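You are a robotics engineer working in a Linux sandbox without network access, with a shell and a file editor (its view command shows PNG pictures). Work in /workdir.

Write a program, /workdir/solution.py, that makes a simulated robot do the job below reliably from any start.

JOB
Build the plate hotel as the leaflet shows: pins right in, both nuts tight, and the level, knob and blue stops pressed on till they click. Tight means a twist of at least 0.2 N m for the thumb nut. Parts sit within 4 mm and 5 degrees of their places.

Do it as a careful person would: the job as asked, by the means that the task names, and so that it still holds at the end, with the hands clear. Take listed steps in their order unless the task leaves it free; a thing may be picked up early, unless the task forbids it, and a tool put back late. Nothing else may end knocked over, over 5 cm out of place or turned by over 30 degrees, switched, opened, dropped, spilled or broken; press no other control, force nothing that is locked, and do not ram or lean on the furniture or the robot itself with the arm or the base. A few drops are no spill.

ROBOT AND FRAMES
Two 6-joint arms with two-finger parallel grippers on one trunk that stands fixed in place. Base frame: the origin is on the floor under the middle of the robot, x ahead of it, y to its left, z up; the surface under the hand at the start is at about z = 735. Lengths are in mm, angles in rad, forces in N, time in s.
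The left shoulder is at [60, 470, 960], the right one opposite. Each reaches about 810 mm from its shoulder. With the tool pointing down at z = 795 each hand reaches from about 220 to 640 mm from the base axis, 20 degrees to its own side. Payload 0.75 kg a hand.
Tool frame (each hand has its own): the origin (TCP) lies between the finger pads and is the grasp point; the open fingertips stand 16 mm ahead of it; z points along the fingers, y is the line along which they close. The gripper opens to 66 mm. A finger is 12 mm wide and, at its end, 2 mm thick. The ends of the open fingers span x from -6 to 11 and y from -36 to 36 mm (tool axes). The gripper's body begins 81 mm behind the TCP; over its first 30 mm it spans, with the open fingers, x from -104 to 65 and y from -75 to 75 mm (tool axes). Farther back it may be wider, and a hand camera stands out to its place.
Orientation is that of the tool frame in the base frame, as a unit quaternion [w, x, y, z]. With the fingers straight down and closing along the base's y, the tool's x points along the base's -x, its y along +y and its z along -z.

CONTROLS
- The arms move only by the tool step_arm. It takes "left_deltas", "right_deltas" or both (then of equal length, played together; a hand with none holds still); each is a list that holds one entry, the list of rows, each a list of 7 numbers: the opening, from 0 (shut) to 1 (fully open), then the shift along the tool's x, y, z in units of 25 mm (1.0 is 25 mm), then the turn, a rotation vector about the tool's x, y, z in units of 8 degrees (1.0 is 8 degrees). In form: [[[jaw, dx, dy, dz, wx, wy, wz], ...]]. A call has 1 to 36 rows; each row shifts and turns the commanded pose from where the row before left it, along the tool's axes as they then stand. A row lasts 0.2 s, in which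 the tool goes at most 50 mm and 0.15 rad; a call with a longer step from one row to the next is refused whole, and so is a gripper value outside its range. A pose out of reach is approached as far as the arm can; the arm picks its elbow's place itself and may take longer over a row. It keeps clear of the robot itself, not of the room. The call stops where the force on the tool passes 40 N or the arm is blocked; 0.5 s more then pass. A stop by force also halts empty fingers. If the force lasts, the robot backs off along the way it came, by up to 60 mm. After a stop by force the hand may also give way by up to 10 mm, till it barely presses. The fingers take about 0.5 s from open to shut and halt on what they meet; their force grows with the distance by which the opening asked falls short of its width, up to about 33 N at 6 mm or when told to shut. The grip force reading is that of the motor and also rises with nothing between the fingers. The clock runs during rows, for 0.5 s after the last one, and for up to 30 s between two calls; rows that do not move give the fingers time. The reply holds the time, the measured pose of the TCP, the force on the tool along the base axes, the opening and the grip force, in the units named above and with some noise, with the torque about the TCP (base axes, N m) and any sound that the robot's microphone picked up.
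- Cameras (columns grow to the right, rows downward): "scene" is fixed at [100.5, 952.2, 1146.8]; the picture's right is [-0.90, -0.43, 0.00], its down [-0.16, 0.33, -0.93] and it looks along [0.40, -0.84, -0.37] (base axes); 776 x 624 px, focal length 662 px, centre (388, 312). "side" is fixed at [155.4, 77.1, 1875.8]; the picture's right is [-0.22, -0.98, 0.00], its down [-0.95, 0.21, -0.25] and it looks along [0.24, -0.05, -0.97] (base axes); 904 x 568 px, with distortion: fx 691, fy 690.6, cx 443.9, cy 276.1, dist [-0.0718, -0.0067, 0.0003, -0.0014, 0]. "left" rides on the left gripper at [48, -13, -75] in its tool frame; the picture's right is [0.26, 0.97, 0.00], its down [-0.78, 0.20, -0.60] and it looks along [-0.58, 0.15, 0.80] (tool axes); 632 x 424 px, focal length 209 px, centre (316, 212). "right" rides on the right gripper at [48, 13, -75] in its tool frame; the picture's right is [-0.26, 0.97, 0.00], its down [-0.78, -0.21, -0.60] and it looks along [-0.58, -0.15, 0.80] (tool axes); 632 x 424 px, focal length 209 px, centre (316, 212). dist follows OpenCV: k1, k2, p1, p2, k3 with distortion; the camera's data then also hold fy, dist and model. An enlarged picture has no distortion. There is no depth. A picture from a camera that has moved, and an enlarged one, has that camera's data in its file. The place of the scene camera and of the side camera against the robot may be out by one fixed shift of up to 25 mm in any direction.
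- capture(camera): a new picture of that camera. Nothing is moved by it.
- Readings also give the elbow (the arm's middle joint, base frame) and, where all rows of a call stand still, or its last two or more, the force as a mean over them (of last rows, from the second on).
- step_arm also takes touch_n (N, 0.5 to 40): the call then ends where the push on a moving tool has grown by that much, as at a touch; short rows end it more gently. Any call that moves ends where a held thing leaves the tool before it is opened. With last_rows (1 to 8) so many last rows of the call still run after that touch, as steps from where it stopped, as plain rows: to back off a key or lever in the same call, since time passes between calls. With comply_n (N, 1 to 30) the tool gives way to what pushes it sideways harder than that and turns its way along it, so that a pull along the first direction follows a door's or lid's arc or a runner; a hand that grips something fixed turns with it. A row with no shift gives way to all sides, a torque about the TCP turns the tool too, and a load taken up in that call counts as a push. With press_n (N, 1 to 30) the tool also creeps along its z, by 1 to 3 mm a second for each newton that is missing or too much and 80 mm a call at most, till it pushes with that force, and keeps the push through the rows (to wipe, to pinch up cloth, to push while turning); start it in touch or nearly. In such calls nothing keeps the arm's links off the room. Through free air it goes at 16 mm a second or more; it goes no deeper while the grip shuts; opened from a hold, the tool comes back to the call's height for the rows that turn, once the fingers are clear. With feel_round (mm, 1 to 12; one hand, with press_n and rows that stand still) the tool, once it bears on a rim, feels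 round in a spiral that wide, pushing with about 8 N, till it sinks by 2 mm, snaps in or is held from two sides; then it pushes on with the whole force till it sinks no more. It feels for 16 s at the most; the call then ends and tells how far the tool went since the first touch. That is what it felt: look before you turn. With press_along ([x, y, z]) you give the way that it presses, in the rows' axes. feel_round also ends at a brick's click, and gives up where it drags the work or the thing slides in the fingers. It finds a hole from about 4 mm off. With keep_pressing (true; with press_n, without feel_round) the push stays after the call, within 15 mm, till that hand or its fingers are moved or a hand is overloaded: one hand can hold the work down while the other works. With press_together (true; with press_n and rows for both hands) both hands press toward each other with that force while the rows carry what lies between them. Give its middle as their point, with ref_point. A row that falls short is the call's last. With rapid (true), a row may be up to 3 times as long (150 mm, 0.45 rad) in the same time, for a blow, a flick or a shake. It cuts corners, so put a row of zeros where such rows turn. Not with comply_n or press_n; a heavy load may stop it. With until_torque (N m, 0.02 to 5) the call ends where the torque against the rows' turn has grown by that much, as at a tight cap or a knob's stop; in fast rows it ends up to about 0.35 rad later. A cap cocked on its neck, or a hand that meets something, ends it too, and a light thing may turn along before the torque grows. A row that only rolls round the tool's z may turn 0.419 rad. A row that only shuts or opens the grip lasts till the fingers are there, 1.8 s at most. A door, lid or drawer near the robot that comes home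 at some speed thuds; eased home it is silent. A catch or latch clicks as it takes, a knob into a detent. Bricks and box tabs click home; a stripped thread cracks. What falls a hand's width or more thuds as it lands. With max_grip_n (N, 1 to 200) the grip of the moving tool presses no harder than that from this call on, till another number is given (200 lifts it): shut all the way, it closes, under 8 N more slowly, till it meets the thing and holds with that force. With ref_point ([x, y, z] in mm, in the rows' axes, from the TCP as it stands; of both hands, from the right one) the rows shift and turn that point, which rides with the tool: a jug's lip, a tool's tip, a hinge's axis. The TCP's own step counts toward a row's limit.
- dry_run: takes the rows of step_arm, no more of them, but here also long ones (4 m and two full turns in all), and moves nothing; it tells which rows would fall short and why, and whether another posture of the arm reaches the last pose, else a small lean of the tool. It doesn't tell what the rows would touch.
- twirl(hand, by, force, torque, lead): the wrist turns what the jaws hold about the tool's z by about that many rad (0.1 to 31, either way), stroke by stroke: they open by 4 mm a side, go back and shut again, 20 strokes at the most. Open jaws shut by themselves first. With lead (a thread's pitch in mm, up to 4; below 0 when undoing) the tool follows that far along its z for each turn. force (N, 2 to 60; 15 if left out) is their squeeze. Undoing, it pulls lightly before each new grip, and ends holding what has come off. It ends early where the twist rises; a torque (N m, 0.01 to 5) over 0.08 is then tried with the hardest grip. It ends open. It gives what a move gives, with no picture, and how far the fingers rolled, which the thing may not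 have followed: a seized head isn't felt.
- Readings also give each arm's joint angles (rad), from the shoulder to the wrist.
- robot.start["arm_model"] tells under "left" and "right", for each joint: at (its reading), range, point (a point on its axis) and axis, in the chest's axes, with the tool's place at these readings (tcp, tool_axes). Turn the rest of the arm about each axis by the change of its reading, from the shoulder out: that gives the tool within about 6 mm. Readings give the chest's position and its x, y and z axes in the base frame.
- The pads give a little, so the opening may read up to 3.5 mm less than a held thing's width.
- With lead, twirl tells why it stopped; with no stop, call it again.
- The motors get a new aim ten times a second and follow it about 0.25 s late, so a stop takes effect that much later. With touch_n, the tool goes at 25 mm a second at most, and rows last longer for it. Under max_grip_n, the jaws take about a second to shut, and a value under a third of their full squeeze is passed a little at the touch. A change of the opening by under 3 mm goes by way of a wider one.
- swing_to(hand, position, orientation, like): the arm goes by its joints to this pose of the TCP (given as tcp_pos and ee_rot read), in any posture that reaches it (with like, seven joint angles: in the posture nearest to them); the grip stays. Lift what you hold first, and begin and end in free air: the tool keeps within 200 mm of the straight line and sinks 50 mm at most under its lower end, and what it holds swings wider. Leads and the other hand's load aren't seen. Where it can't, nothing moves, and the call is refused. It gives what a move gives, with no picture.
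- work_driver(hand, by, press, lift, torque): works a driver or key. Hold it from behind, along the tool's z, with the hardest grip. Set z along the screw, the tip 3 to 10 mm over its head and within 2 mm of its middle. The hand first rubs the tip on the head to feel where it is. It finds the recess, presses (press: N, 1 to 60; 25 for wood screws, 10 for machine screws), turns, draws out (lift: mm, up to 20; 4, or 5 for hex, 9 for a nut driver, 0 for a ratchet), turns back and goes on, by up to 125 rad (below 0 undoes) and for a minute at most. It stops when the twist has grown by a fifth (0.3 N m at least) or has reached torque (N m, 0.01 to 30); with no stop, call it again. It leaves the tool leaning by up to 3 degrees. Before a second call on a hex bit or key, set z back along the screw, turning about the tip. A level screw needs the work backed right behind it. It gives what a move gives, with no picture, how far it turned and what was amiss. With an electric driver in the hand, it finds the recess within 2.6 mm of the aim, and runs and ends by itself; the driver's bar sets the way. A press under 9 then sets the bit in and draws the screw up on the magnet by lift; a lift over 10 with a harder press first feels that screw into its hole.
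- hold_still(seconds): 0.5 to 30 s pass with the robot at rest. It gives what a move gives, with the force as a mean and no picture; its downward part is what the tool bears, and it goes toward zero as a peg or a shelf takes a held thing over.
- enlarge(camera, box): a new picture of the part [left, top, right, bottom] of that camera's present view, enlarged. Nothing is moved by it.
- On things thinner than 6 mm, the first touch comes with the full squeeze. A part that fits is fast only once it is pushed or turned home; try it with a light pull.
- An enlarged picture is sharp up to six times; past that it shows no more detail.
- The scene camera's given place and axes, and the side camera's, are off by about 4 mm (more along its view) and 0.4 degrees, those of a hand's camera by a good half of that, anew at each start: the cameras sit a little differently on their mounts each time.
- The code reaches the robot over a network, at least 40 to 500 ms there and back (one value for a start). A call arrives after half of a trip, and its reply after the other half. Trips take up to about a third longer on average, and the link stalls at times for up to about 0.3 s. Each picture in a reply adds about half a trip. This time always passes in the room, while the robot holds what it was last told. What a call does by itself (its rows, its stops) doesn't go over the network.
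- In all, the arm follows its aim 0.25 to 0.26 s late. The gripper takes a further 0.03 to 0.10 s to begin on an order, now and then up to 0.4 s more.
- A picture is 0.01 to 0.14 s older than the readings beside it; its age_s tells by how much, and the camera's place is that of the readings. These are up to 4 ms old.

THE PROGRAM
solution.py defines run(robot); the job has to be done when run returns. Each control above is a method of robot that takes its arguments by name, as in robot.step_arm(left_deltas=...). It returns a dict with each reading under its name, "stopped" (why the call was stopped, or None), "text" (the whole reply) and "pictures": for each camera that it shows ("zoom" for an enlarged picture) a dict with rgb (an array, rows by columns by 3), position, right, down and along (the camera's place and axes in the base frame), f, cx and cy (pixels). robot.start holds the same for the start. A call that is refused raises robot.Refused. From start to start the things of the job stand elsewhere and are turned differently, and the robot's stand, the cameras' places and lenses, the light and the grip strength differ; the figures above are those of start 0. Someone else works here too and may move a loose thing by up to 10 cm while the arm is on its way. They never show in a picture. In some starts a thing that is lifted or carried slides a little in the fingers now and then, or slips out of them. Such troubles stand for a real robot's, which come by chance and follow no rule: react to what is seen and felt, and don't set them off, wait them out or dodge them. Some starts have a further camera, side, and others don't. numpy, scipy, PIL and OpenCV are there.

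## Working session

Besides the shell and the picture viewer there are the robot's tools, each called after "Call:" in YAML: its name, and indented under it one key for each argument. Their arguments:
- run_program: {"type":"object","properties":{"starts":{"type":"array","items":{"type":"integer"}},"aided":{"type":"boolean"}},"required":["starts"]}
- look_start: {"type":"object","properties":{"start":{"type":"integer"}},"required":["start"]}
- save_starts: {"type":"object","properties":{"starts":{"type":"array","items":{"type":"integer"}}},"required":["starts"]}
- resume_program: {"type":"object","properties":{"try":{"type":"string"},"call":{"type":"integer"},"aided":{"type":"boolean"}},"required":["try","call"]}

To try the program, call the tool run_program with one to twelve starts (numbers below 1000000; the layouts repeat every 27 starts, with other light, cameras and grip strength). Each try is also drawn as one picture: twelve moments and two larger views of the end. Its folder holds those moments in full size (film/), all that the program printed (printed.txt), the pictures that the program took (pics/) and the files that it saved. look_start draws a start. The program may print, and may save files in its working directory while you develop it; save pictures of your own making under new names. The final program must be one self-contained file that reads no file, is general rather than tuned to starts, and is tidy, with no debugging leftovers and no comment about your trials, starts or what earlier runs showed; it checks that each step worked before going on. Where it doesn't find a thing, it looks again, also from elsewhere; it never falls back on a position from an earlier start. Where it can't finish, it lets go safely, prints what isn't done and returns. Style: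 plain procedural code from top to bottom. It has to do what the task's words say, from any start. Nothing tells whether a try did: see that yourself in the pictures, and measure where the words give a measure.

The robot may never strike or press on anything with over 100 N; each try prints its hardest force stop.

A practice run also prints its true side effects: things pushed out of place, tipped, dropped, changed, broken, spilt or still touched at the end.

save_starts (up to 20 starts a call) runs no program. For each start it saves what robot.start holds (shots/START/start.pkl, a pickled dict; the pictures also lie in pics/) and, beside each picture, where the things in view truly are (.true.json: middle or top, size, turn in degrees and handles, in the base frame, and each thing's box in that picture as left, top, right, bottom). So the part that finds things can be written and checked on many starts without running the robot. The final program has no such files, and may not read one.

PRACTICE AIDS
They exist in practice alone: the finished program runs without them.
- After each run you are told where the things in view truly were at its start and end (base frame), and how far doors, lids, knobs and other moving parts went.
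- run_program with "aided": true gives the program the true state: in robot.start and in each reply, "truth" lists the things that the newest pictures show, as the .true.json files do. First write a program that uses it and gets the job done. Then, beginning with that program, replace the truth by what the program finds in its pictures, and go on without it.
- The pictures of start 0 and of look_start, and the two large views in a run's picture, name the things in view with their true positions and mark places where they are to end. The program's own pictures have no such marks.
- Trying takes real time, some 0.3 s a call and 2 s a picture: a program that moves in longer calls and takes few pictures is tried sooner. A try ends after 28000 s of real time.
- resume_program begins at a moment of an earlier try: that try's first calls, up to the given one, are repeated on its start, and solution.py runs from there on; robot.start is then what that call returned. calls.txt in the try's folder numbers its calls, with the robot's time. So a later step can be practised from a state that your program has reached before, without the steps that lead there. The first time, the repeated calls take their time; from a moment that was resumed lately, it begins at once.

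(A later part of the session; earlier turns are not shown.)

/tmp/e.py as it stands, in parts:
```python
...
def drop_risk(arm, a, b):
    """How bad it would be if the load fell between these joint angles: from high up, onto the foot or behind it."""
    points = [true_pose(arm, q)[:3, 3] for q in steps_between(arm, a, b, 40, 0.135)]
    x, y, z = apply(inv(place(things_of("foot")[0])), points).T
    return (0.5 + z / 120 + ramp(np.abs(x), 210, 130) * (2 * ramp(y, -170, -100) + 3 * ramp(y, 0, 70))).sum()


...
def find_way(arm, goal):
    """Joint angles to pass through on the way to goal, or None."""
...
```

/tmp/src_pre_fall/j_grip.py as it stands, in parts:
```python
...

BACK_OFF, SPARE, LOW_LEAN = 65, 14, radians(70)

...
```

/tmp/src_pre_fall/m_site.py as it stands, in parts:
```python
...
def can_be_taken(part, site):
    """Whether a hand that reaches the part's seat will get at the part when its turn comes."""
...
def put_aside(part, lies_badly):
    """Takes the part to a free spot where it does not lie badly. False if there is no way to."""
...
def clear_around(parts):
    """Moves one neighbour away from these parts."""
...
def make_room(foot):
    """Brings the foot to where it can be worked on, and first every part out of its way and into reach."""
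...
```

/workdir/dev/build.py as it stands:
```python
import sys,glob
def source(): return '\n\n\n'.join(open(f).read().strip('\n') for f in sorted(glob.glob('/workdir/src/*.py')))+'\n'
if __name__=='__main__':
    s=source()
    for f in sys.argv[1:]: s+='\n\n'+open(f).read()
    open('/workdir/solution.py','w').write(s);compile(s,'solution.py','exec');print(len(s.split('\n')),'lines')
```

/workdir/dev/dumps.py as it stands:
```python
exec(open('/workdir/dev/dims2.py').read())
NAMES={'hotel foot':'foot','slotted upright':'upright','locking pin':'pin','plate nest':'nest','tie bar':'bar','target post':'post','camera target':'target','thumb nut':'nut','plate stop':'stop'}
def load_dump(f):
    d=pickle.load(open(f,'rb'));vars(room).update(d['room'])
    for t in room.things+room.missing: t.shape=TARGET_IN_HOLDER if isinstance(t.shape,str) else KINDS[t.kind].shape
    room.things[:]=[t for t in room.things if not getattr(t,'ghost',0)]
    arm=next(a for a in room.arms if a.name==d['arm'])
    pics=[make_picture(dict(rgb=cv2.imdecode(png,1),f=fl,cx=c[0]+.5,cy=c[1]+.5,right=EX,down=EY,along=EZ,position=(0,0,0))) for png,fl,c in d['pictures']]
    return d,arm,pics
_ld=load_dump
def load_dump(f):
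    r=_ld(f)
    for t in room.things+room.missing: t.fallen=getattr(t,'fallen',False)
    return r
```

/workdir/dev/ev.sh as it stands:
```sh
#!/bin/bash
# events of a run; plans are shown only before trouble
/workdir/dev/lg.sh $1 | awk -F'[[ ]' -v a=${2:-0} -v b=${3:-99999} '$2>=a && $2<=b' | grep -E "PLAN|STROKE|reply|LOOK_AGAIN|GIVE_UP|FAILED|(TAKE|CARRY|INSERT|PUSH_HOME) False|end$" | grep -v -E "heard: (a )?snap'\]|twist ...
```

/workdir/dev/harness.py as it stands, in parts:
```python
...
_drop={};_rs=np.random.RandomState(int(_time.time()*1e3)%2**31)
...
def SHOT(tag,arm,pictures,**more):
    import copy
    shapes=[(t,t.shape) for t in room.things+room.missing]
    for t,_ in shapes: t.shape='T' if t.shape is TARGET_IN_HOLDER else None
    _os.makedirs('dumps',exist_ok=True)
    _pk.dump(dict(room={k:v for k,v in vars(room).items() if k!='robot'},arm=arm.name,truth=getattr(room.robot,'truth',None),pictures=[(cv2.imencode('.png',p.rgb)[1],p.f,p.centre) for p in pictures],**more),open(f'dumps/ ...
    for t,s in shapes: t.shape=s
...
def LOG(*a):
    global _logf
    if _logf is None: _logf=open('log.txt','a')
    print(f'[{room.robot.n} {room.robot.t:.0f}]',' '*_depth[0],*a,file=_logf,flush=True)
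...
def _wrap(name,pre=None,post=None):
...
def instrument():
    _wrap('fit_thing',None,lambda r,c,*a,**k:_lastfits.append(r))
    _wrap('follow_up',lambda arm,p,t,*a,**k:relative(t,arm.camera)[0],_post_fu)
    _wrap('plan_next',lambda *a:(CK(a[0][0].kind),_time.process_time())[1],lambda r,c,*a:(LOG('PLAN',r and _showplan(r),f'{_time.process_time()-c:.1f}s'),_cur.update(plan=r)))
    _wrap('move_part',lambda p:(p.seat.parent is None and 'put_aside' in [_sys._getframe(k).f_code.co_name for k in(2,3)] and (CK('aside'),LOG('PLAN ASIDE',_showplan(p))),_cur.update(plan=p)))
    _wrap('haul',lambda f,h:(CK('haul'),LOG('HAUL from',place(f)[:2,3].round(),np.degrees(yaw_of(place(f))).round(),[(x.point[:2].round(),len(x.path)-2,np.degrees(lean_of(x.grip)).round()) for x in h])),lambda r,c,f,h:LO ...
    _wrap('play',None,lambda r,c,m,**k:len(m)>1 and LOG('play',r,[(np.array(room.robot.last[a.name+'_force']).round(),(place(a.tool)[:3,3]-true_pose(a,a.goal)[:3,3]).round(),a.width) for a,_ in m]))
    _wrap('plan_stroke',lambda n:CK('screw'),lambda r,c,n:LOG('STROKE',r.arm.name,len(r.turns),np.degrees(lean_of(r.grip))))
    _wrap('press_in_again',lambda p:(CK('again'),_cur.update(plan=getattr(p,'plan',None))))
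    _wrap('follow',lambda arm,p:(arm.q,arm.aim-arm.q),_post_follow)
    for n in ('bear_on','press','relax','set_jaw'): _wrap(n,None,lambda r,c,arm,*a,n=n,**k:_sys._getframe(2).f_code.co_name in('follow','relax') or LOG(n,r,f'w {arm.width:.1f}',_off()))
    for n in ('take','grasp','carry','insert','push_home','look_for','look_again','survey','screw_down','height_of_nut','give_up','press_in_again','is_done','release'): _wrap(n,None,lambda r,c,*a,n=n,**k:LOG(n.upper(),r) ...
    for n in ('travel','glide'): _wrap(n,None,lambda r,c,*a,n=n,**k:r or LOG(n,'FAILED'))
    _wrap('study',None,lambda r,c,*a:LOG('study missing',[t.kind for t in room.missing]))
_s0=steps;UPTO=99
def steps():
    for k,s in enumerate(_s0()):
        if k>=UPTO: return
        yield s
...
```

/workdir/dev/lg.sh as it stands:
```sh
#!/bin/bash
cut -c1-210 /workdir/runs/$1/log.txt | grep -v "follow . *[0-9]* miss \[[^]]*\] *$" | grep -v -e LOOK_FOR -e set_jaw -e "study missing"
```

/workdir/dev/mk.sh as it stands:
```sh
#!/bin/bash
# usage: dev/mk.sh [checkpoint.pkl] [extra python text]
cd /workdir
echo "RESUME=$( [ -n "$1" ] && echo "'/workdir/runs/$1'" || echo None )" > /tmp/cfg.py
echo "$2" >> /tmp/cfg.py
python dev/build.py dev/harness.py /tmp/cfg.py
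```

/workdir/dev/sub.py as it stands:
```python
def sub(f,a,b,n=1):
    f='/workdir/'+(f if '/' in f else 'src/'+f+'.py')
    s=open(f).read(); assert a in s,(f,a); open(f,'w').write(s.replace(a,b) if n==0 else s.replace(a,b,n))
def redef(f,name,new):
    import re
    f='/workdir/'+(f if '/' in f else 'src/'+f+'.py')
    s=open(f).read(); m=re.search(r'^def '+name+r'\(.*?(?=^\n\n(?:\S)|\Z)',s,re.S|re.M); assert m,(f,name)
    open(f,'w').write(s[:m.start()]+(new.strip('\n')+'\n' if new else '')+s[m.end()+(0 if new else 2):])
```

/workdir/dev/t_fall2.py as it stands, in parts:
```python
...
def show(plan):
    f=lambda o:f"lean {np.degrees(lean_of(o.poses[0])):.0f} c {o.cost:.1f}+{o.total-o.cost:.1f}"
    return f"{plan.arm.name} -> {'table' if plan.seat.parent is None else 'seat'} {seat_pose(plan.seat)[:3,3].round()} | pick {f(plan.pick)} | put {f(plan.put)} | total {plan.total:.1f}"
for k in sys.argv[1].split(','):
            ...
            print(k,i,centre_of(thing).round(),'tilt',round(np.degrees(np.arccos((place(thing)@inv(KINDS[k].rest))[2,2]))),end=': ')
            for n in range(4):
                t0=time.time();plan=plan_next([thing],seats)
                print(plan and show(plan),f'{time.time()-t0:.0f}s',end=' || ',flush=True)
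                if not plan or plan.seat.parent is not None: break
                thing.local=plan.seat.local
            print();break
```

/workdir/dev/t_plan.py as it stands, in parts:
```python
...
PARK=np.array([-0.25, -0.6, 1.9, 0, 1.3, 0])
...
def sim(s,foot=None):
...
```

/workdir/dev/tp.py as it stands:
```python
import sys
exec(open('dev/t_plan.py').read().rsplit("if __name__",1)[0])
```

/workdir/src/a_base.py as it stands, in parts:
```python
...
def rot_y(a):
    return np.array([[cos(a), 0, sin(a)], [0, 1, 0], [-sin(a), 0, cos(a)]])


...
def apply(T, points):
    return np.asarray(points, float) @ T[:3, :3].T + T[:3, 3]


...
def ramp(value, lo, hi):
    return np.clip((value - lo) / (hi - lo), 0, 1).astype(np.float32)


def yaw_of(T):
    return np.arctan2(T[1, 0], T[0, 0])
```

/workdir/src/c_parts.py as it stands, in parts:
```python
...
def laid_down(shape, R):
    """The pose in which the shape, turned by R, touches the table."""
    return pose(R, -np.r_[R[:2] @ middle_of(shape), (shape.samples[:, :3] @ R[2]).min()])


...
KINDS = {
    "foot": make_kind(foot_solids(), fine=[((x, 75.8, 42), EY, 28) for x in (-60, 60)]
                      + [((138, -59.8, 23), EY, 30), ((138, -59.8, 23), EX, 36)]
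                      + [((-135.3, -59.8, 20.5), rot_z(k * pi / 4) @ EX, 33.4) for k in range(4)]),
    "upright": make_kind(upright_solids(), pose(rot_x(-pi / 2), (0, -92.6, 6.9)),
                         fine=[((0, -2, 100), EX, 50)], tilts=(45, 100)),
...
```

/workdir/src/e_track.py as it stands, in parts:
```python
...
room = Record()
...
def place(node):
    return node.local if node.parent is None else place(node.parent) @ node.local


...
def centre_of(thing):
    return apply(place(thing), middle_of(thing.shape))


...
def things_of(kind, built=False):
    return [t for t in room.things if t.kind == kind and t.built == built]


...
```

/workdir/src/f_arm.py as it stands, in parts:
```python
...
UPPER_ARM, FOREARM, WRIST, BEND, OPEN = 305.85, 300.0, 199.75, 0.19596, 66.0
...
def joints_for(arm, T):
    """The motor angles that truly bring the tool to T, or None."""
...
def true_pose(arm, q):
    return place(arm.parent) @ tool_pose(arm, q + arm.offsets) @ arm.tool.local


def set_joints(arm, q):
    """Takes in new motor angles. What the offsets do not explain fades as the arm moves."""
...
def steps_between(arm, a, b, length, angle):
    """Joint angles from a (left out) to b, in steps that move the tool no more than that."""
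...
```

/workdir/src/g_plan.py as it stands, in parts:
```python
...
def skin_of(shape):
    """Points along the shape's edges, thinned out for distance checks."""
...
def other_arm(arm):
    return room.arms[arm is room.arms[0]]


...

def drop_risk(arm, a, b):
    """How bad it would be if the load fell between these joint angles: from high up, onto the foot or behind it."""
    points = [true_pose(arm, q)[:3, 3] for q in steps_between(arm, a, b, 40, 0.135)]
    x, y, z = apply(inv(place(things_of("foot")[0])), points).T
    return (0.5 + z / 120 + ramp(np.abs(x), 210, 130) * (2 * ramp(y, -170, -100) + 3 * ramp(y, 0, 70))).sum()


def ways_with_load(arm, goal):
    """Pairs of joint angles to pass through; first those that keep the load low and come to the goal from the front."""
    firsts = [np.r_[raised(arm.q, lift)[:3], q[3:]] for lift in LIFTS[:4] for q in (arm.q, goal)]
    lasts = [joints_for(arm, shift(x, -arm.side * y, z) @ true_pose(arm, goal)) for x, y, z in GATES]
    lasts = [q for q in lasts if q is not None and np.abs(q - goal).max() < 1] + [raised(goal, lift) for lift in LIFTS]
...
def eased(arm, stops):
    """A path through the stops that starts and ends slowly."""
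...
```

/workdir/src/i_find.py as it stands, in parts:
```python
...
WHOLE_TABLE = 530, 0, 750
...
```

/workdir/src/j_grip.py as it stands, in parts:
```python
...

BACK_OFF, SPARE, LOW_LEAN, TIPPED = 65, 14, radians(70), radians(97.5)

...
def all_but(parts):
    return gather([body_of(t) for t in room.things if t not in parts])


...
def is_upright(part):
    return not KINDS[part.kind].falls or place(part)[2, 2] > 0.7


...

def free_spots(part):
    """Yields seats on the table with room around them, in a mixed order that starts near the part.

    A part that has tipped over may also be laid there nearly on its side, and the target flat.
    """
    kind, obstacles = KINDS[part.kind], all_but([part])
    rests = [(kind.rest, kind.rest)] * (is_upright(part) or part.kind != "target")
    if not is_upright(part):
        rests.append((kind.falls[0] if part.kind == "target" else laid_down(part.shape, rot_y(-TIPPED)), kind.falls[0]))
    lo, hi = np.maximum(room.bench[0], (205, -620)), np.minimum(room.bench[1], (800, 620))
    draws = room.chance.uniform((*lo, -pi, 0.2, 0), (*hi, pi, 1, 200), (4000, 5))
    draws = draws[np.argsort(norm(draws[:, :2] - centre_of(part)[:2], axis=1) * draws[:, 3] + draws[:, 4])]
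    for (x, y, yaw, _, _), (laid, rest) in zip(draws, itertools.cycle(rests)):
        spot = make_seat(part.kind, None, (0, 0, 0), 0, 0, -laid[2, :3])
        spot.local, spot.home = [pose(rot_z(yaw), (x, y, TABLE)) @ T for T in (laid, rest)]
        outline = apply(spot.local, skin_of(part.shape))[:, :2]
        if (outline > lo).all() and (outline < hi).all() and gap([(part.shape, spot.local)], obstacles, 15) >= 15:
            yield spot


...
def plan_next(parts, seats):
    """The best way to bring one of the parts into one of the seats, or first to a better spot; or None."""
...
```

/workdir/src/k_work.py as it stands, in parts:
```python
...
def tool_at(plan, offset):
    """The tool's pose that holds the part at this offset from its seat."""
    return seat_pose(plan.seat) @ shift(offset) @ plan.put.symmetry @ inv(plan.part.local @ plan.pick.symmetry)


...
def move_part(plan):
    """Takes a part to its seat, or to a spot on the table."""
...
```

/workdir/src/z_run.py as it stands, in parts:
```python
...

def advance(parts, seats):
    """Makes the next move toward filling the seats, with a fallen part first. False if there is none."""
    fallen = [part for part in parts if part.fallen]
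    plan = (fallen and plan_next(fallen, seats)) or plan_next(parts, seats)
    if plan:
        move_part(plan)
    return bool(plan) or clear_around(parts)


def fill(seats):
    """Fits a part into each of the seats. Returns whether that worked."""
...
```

```bash
cd /workdir && cat > /tmp/e1.py <<'E'
exec(open('/workdir/dev/sub.py').read())
redef('z_run','advance','''
def advance(parts, seats):
    """Makes the next move toward filling the seats, with a fallen part first. False if there is none."""
    fallen, site = [part for part in parts if part.fallen], place(things_of("foot")[0])
    plan = (fallen and plan_next(fallen, seats)) or plan_next(parts, seats)
    if plan:
        move_part(plan)
    return (bool(plan) or any(put_aside(part, lambda t: not can_be_taken(t, site)) for part in fallen)
            or clear_around(parts))
''')
s=open('dev/t_fall2.py').read()
s=s.replace("""                t0=time.time();plan=plan_next([thing],seats)
""","""                t0=time.time();got=[];move_part=got.append;advance([thing],seats);plan=got[0] if got else None
                if plan and plan.part is not thing:
                    print('aside',plan.part.kind,end=' || ');plan.part.local=plan.seat.home;continue
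""").replace("thing.local=plan.seat.local","thing.local=plan.seat.home").replace("range(4)","range(5)")
s=s.replace("""| pick {f(plan.pick)} | put {f(plan.put)} | total""","t")
open('dev/t_fall2.py','w').write(s)
E
python /tmp/e1.py; export OMP_NUM_THREADS=1; (timeout 560 python dev/t_fall2.py nut 2>&1 | cut -c1-250 > /tmp/a.txt) & (timeout 560 python dev/t_fall2.py stop 2>&1 | cut -c1-250 > /tmp/b.txt); wait; cat /tmp/a.txt /tmp/b.txt
```

```text
nut 0 [624. 110. 744.] tilt 179: left -> table [314. 113. 750.] t 2.2 18s || left -> table [304.  83. 750.] t 0.7 36s || left -> table [249.  61. 750.] t 0.2 61s || right -> table [299.  21. 750.] t 0.2 70s || right -> table [266.  36. 750.] t 0.2 53
nut 1 [ 669. -192.  744.] tilt 1: right -> seat [530. -92. 951.] t 1.0 0s || 
nut 2 [603.  39. 747.] tilt 92: None 1s || 
nut 3 [ 785. -175.  744.] tilt 1: Traceback (most recent call last):
  File "/workdir/dev/t_fall2.py", line 20, in <module>
    t0=time.time();got=[];move_part=got.append;advance([thing],seats);plan=got[0] if got else None
                                               ~~~~~~~^^^^^^^^^^^^^^^
  File "/workdir/src/z_run.py", line 32, in advance
    return (bool(plan) or any(put_aside(part, lambda t: not can_be_taken(t, site)) for part in fallen)
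                          ~~~^^^^^^^^^^^^^^^^^^^^^^^^^^^^^^^^^^^^^^^^^^^^^^^^^^^^^^^^^^^^^^^^^^^^^^^^^
  File "/workdir/src/z_run.py", line 32, in <genexpr>
    return (bool(plan) or any(put_aside(part, lambda t: not can_be_taken(t, site)) for part in fallen)
                              ~~~~~~~~~^^^^^^^^^^^^^^^^^^^^^^^^^^^^^^^^^^^^^^^^^^^
  File "/workdir/src/m_site.py", line 52, in put_aside
    plans = by_cost(itertools.islice(plans, 3))
  File "/workdir/src/j_grip.py", line 181, in by_cost
    return sorted(filter(None, plans), key=lambda plan: plan.total)
  File "/workdir/src/m_site.py", line 51, in <genexpr>
    plans = filter(None, (complete(picks, with_put, spot, obstacles) for spot in itertools.islice(spots, 150)))
                                                                                 ~~~~~~~~~~~~~~~~^^^^^^^^^^^^
  File "/workdir/src/m_site.py", line 50, in <genexpr>
    spots = (spot for spot in free_spots(part) if picks and not lies_badly(lying_at(part, spot)))
                              ~~~~~~~~~~^^^^^^
  File "/workdir/src/j_grip.py", line 200, in free_spots
    rests = [(kind.rest, kind.rest)] * (is_upright(part) or part.kind != "target")
            ~~~~~~~~~~~~~~~~~~~~~~~~~^~~~~~~~~~~~~~~~~~~~~~~~~~~~~~~~~~~~~~~~~~~~~
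TypeError: can't multiply sequence by non-int of type 'numpy.bool'
stop 0 [ 719. -204.  744.] tilt 2: Traceback (most recent call last):
  File "/workdir/dev/t_fall2.py", line 20, in <module>
    t0=time.time();got=[];move_part=got.append;advance([thing],seats);plan=got[0] if got else None
                                               ~~~~~~~^^^^^^^^^^^^^^^
  File "/workdir/src/z_run.py", line 32, in advance
    return (bool(plan) or any(put_aside(part, lambda t: not can_be_taken(t, site)) for part in fallen)
                          ~~~^^^^^^^^^^^^^^^^^^^^^^^^^^^^^^^^^^^^^^^^^^^^^^^^^^^^^^^^^^^^^^^^^^^^^^^^^
  File "/workdir/src/z_run.py", line 32, in <genexpr>
    return (bool(plan) or any(put_aside(part, lambda t: not can_be_taken(t, site)) for part in fallen)
                              ~~~~~~~~~^^^^^^^^^^^^^^^^^^^^^^^^^^^^^^^^^^^^^^^^^^^
  File "/workdir/src/m_site.py", line 52, in put_aside
    plans = by_cost(itertools.islice(plans, 3))
  File "/workdir/src/j_grip.py", line 181, in by_cost
    return sorted(filter(None, plans), key=lambda plan: plan.total)
  File "/workdir/src/m_site.py", line 51, in <genexpr>
    plans = filter(None, (complete(picks, with_put, spot, obstacles) for spot in itertools.islice(spots, 150)))
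                                                                                 ~~~~~~~~~~~~~~~~^^^^^^^^^^^^
  File "/workdir/src/m_site.py", line 50, in <genexpr>
    spots = (spot for spot in free_spots(part) if picks and not lies_badly(lying_at(part, spot)))
                              ~~~~~~~~~~^^^^^^
  File "/workdir/src/j_grip.py", line 200, in free_spots
    rests = [(kind.rest, kind.rest)] * (is_upright(part) or part.kind != "target")
            ~~~~~~~~~~~~~~~~~~~~~~~~~^~~~~~~~~~~~~~~~~~~~~~~~~~~~~~~~~~~~~~~~~~~~~
TypeError: can't multiply sequence by non-int of type 'numpy.bool'
```

```bash
cd /workdir && cat > /tmp/e1.py <<'E'
exec(open('/workdir/dev/sub.py').read())
s=open('src/j_grip.py').read()
a=s.index('def free_spots');b=s.index('    lo, hi = np.maximum(room.bench')
s=s[:a]+'''def ways_to_lay(part):
    """Pairs of a pose in which to let go of the part on the table and the one that it then comes to rest in.

    One that has tipped over is turned up in stages, since the hand cannot lean far near the table.
    """
    kind = KINDS[part.kind]
    if is_upright(part):
        return [(kind.rest, kind.rest)]
    if part.kind == "target":
        return [(kind.falls[0], kind.falls[0])]
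    return [(laid_down(part.shape, rot_y(-radians(tilt))), rest)
            for tilt, rest in ((0, kind.rest), (15, kind.rest), (105, kind.falls[0]))[:2 + int(place(part)[2, 2] < -0.7)]]


def free_spots(part):
    """Yields seats on the table with room around them, in a mixed order that starts near the part."""
    obstacles = all_but([part])
'''+s[b:]
s=s.replace('itertools.cycle(rests)','itertools.cycle(ways_to_lay(part))').replace('BACK_OFF, SPARE, LOW_LEAN, TIPPED = 65, 14, radians(70), radians(97.5)','BACK_OFF, SPARE, LOW_LEAN = 65, 14, radians(70)')
open('src/j_grip.py','w').write(s)
E
python /tmp/e1.py; export OMP_NUM_THREADS=1; (timeout 560 python dev/t_fall2.py nut 2>&1 | cut -c1-250 > /tmp/a.txt) & (timeout 560 python dev/t_fall2.py stop 2>&1 | cut -c1-250 > /tmp/b.txt); wait; cat /tmp/a.txt /tmp/b.txt
```

```text
nut 0 [624. 110. 744.] tilt 179: left -> table [537. 248. 752.] t 2.3 20s || left -> table [524. 217. 737.] t 1.3 2s || left -> seat [531.  28. 951.] t 1.1 0s || 
nut 1 [ 669. -192.  744.] tilt 1: right -> seat [530. -92. 951.] t 1.0 0s || 
nut 2 [603.  39. 747.] tilt 92: None 1s || 
nut 3 [ 785. -175.  744.] tilt 1: None 1s || 
nut 4 [582. 178. 744.] tilt 0: left -> seat [526.  23. 951.] t 1.1 0s || 
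nut 5 [ 723. -158.  744.] tilt 178: None 1s || 
nut 6 [639. 166. 744.] tilt 0: left -> seat [543.  25. 951.] t 1.2 0s || 
nut 7 [ 429. -144.  758.] tilt 2: right -> seat [541. -95. 951.] t 1.7 0s || 
nut 8 [607.  48. 744.] tilt 180: None 2s || 
nut 9 [609.  50. 743.] tilt 179: None 1s || 
nut 10 [615.  98. 743.] tilt 180: left -> table [532. 217. 752.] t 2.1 22s || left -> table [518. 195. 737.] t 1.5 2s || left -> seat [533.  28. 951.] t 1.1 0s || 
nut 11 [615.  99. 743.] tilt 178: left -> table [478. 452. 752.] t 2.3 13s || left -> table [281. 126. 737.] t 1.7 1s || right -> seat [533. -92. 951.] t 0.9 0s || 
stop 0 [ 719. -204.  744.] tilt 2: aside nut || None 2s || 
stop 1 [361.  24. 758.] tilt 0: aside pin || aside bar || None 7s || 
stop 2 [ 719. -205.  744.] tilt 91: aside nut || None 53s || 
stop 3 [480.  42. 758.] tilt 87: None 4s || 
stop 4 [482.  42. 758.] tilt 89: left -> table [242.  16. 735.] t 5.9 3s || right -> seat [365. -91. 828.] t 0.9 1s || 
stop 5 [647. 104. 744.] tilt 1: left -> seat [367.  29. 898.] t 3.2 1s || 
stop 6 [482.  42. 758.] tilt 90: None 3s || 
stop 7 [467. -18. 758.] tilt 0: None 6s || 
stop 8 [ 591. -315.  743.] tilt 0: right -> seat [356. -96. 828.] t 0.7 1s || 
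stop 9 [465. -18. 758.] tilt 0: None 5s || 
stop 10 [356. -95. 758.] tilt 0: None 6s || 
stop 11 [387.   8. 758.] tilt 88: aside bar || None 5s || 
stop 12 [467. -14. 758.] tilt 90: None 4s || 
stop 13 [386.   7. 758.] tilt 91: aside bar || None 5s || 
stop 14 [ 670. -232.  744.] tilt 1: right -> seat [372. -90. 899.] t 1.2 1s || 
stop 15 [582. 296. 743.] tilt 0: left -> seat [356.  27. 828.] t 0.7 1s || 
stop 17 [350.  26. 758.] tilt 0: aside bar || None 7s || 
stop 18 [309. -87. 744.] tilt 88: aside bar || aside pin || None 4s || 
stop 19 [ 508. -113.  758.] tilt 85: None 4s || 
stop 20 [384. -14. 758.] tilt 87: aside bar || None 4s || 
stop 21 [621. 168. 744.] tilt 2: left -> seat [364.  27. 899.] t 1.1 1s || 
stop 22 [ 617. -196.  744.] tilt 1: right -> seat [364. -93. 899.] t 1.1 1s || 
```

```bash
cd /workdir && cat > dev/t_way.py <<'E'
exec(open("dev/tp.py").read())
import matplotlib
E
cat > dev/t_way.py <<'E'
exec(open("dev/tp.py").read())
_mp=move_part;paths=[]
def move_part(plan):
    arm,part=plan.arm,plan.part
    set_joints(other_arm(arm),PARK);set_joints(arm,plan.pick.path[2]);arm.width=plan.width;arm.jaw=0
    old=part.shape;part.shape=KINDS[part.kind].shape
    part.parent,part.local=arm.tool,inv(plan.pick.squared)
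    t0=time.process_time();goal=joints_for(arm,tool_at(plan,plan.seat.stage))
    w=goal is not None and find_way(arm,goal);dt=time.process_time()-t0
    if w:
        P=np.array([true_pose(arm,q)[:3,3] for q in [arm.q]+eased(arm,w)]);paths.append((part.kind,P))
        print(f'{part.kind:8s}{arm.name[0]} rows {len(P)} risk {sum(drop_risk(arm,a,b) for a,b in zip(w,w[1:])):.0f} maxz {P[:,2].max():.0f} endz {P[-1,2]:.0f} {dt:.1f}s')
    else: print(part.kind,'NO WAY',dt)
    set_joints(arm,PARK);arm.width=arm.jaw=OPEN;_mp(plan)
for s in sys.argv[1:]:
    paths.clear();sim(s)
    im=np.full((700,1500,3),255,np.uint8)
    F=place(things_of('foot')[0])
    top=lambda p:np.c_[500-p[:,1]*0.8,760-p[:,0]*0.9].astype(np.int32)
    side=lambda p:np.c_[900+p[:,0]*0.8,650-(p[:,2]-735)*1.2].astype(np.int32)
    for t in room.things:
        if t.kind!='stand':
            p=apply(place(t),skin_of(t.shape))
            for f in top,side:
                for u in f(p): im[np.clip(u[1],0,699),np.clip(u[0],0,1499)]=0
    rs=np.random.RandomState(0)
    for k,P in paths:
        c=[int(v) for v in rs.randint(0,220,3)]
        for f in top,side: cv2.polylines(im,[f(P)],False,c,1,cv2.LINE_AA)
        cv2.putText(im,k,tuple(int(v) for v in top(P)[0]),0,0.45,c)
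    cv2.imwrite(f'v/way{s}.png',im)
E
export OMP_NUM_THREADS=1; python dev/t_way.py 22 > /tmp/a.txt 2>&1 & python dev/t_way.py 21 > /tmp/b.txt 2>&1; wait; paste /tmp/a.txt /tmp/b.txt | cut -c1-200
```

```text
upright l rows 25 risk 64 maxz 930 endz 919 0.7s	upright r rows 25 risk 69 maxz 990 endz 919 1.1s
upright r rows 26 risk 62 maxz 930 endz 919 0.7s	upright l rows 23 risk 73 maxz 980 endz 919 1.2s
pin     l rows 21 risk 24 maxz 855 endz 783 0.5s	pin     l rows 41 risk 59 maxz 859 endz 783 2.2s
pin     l rows 44 risk 88 maxz 915 endz 777 1.4s	pin     l rows 43 risk 80 maxz 909 endz 777 1.4s
pin     r rows 20 risk 25 maxz 853 endz 783 0.4s	pin     r rows 34 risk 63 maxz 869 endz 783 0.8s
pin     r rows 40 risk 74 maxz 856 endz 777 1.0s	pin     r rows 37 risk 69 maxz 884 endz 777 1.1s
bar     r rows 28 risk 48 maxz 920 endz 782 0.8s	bar     l rows 12 risk 49 maxz 1012 endz 1002 0.2s
bar     r rows 12 risk 52 maxz 1015 endz 1005 0.2s	nut     r rows 14 risk 57 maxz 1018 endz 1008 0.2s
nut     r rows 13 risk 49 maxz 1019 endz 1009 0.2s	stop    l rows 6 risk 10 maxz 838 endz 786 0.2s
nut     l rows 16 risk 69 maxz 1017 endz 1008 0.2s	nut     l rows 13 risk 80 maxz 1016 endz 1008 0.2s
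knob    l rows 29 risk 76 maxz 1028 endz 1016 0.3s	knob    l rows 26 risk 86 maxz 1081 endz 1017 0.4s
nest    l rows 9 risk 22 maxz 873 endz 864 0.2s	nest    r rows 16 risk 17 maxz 817 endz 800 0.1s
nest    r rows 9 risk 21 maxz 876 endz 864 0.2s	nest    r rows 42 risk 66 maxz 876 endz 863 0.8s
stop    l rows 46 risk 62 maxz 900 endz 889 0.5s	nest    l rows 22 risk 24 maxz 817 endz 800 0.2s
stop    r rows 19 risk 41 maxz 901 endz 888 0.2s	nest    l rows 21 risk 41 maxz 872 endz 863 0.3s
nest    l rows 14 risk 35 maxz 933 endz 933 0.3s	stop    l rows 14 risk 29 maxz 899 endz 889 0.2s
nest    r rows 24 risk 27 maxz 817 endz 800 0.1s	stop    r rows 40 risk 60 maxz 894 endz 885 0.6s
nest    r rows 36 risk 60 maxz 934 endz 934 0.4s	nest    r rows 19 risk 23 maxz 837 endz 800 0.2s
stop    l rows 15 risk 35 maxz 971 endz 960 0.2s	nest    r rows 24 risk 43 maxz 944 endz 934 0.2s
stop    r rows 23 risk 53 maxz 970 endz 958 0.4s	nest    l rows 25 risk 28 maxz 817 endz 800 0.2s
post    r rows 13 risk 20 maxz 862 endz 853 0.2s	nest    l rows 33 risk 57 maxz 943 endz 933 0.5s
level   l rows 33 risk 41 maxz 862 endz 806 0.6s	stop    l rows 16 risk 39 maxz 970 endz 960 0.2s
target  r rows 22 risk 39 maxz 902 endz 892 0.4s	stop    r rows 18 risk 41 maxz 968 endz 958 0.4s
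22 [455. -30.] -90 | pin> pin> bar> nest> 19s	post    r rows 12 risk 20 maxz 862 endz 853 0.2s
	level   l rows 33 risk 41 maxz 862 endz 806 0.6s
	target  r rows 18 risk 33 maxz 902 endz 892 0.3s
	21 [405.  20.] -90 | pin> pin> stop> nest> nest> nest> nest> 27s
```

View /workdir/v/way22.png

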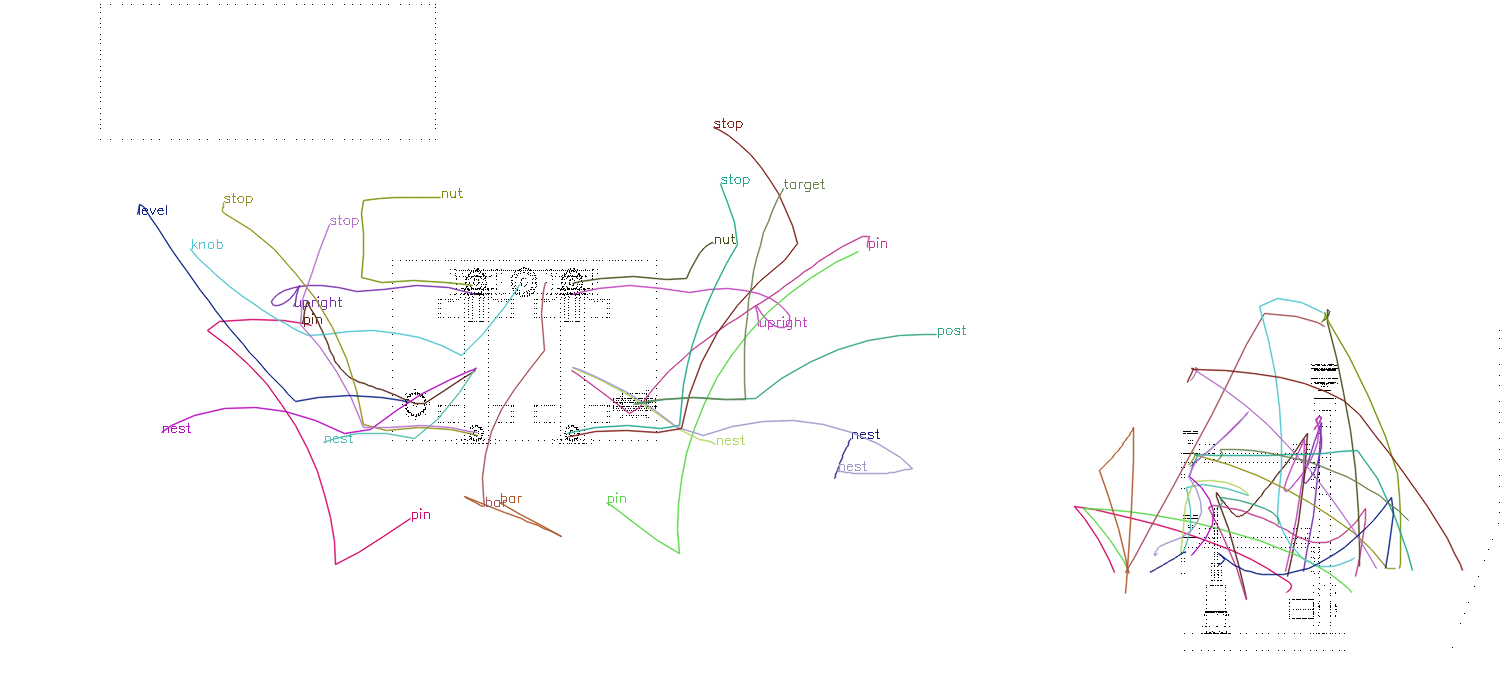

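```bash
cd /workdir && cat > /tmp/e1.py <<'E'
exec(open('/workdir/dev/sub.py').read())
redef('g_plan','drop_risk','''
def drop_risk(arm, a, b):
    """How bad it would be if the load fell between these joint angles.

    It is worse from high up, at the table's front edge, and onto the foot or behind it.
    """
    points = np.array([true_pose(arm, q)[:3, 3] for q in steps_between(arm, a, b, 40, 0.135)])
    x, y, z = apply(inv(place(things_of("foot")[0])), points).T
    return (0.5 + z / 120 + 2 * ramp(points[:, 0], 260, 190)
            + ramp(np.abs(x), 210, 130) * (2 * ramp(y, -170, -100) + 3 * ramp(y, 0, 70))).sum()
''')
sub('dev/harness.py','''    _wrap('study',None''','''    _wrap('make_sure',None,lambda r,c,arm,t:t.fallen and LOG('MAKE_SURE',t.kind,r))
    _wrap('search_round',lambda arm,t,p:LOG('SEARCH_ROUND',t.kind,np.round(p)),lambda r,c,arm,t,p:LOG('SEARCH_ROUND done',t in room.things))
    _wrap('find_in_view',lambda arm,p,t,near=WHOLE_TABLE:t.fallen and SHOT('find_'+t.kind,arm,p,near=near),
          lambda r,c,arm,p,t,*a:(t.fallen or (r and a and a[0]!=WHOLE_TABLE)) and LOG('FOUND' if r else 'not found',t.kind,*([centre_of(t).round(),'up',(place(t)@inv(KINDS[t.kind].rest))[2,:3].round(1),'yaw',round(np.degrees(yaw_of(place(t))))] if r else [])))
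    _wrap('study',None''')
sub('dev/ev.sh','PLAN|STROKE|reply|','PLAN|STROKE|reply|TEST DROP|FOUND|MAKE_SURE.*False|SEARCH_ROUND done F|NOT DONE|')
open('dev/x_drop3.py','w').write('''
OVERLAYS=False;P_DROP=0.2
_mp1=move_part
def move_part(plan):
    _drop.clear()
    if _rs.rand()<P_DROP and not plan.part.fallen: _drop['armed']=1
    _mp1(plan);_drop.clear()
def build():
    if not (things_of("foot") and make_room(things_of("foot")[0])): return print('no room')
    for name,seats in steps():
        if not fill(seats):
            print('NOT DONE',name,room.robot.n);LOG('NOT DONE',name)
            if name in('uprights','tie bar','lower nests','post'): return
            room.missing[:]=[]
''')
E
python /tmp/e1.py; grep -n "def _maybe_drop" -A14 dev/harness.py | head -3; cp -r src /tmp/src_034; bash dev/mk.sh "" "$(cat dev/x_drop3.py)"
```

```text
18:def _maybe_drop(kw):
19-    """Opens the fingers for a moment at a random row of a carry, to practise what follows a drop."""
20-    fr=_sys._getframe(2);names=[]
2542 lines
```

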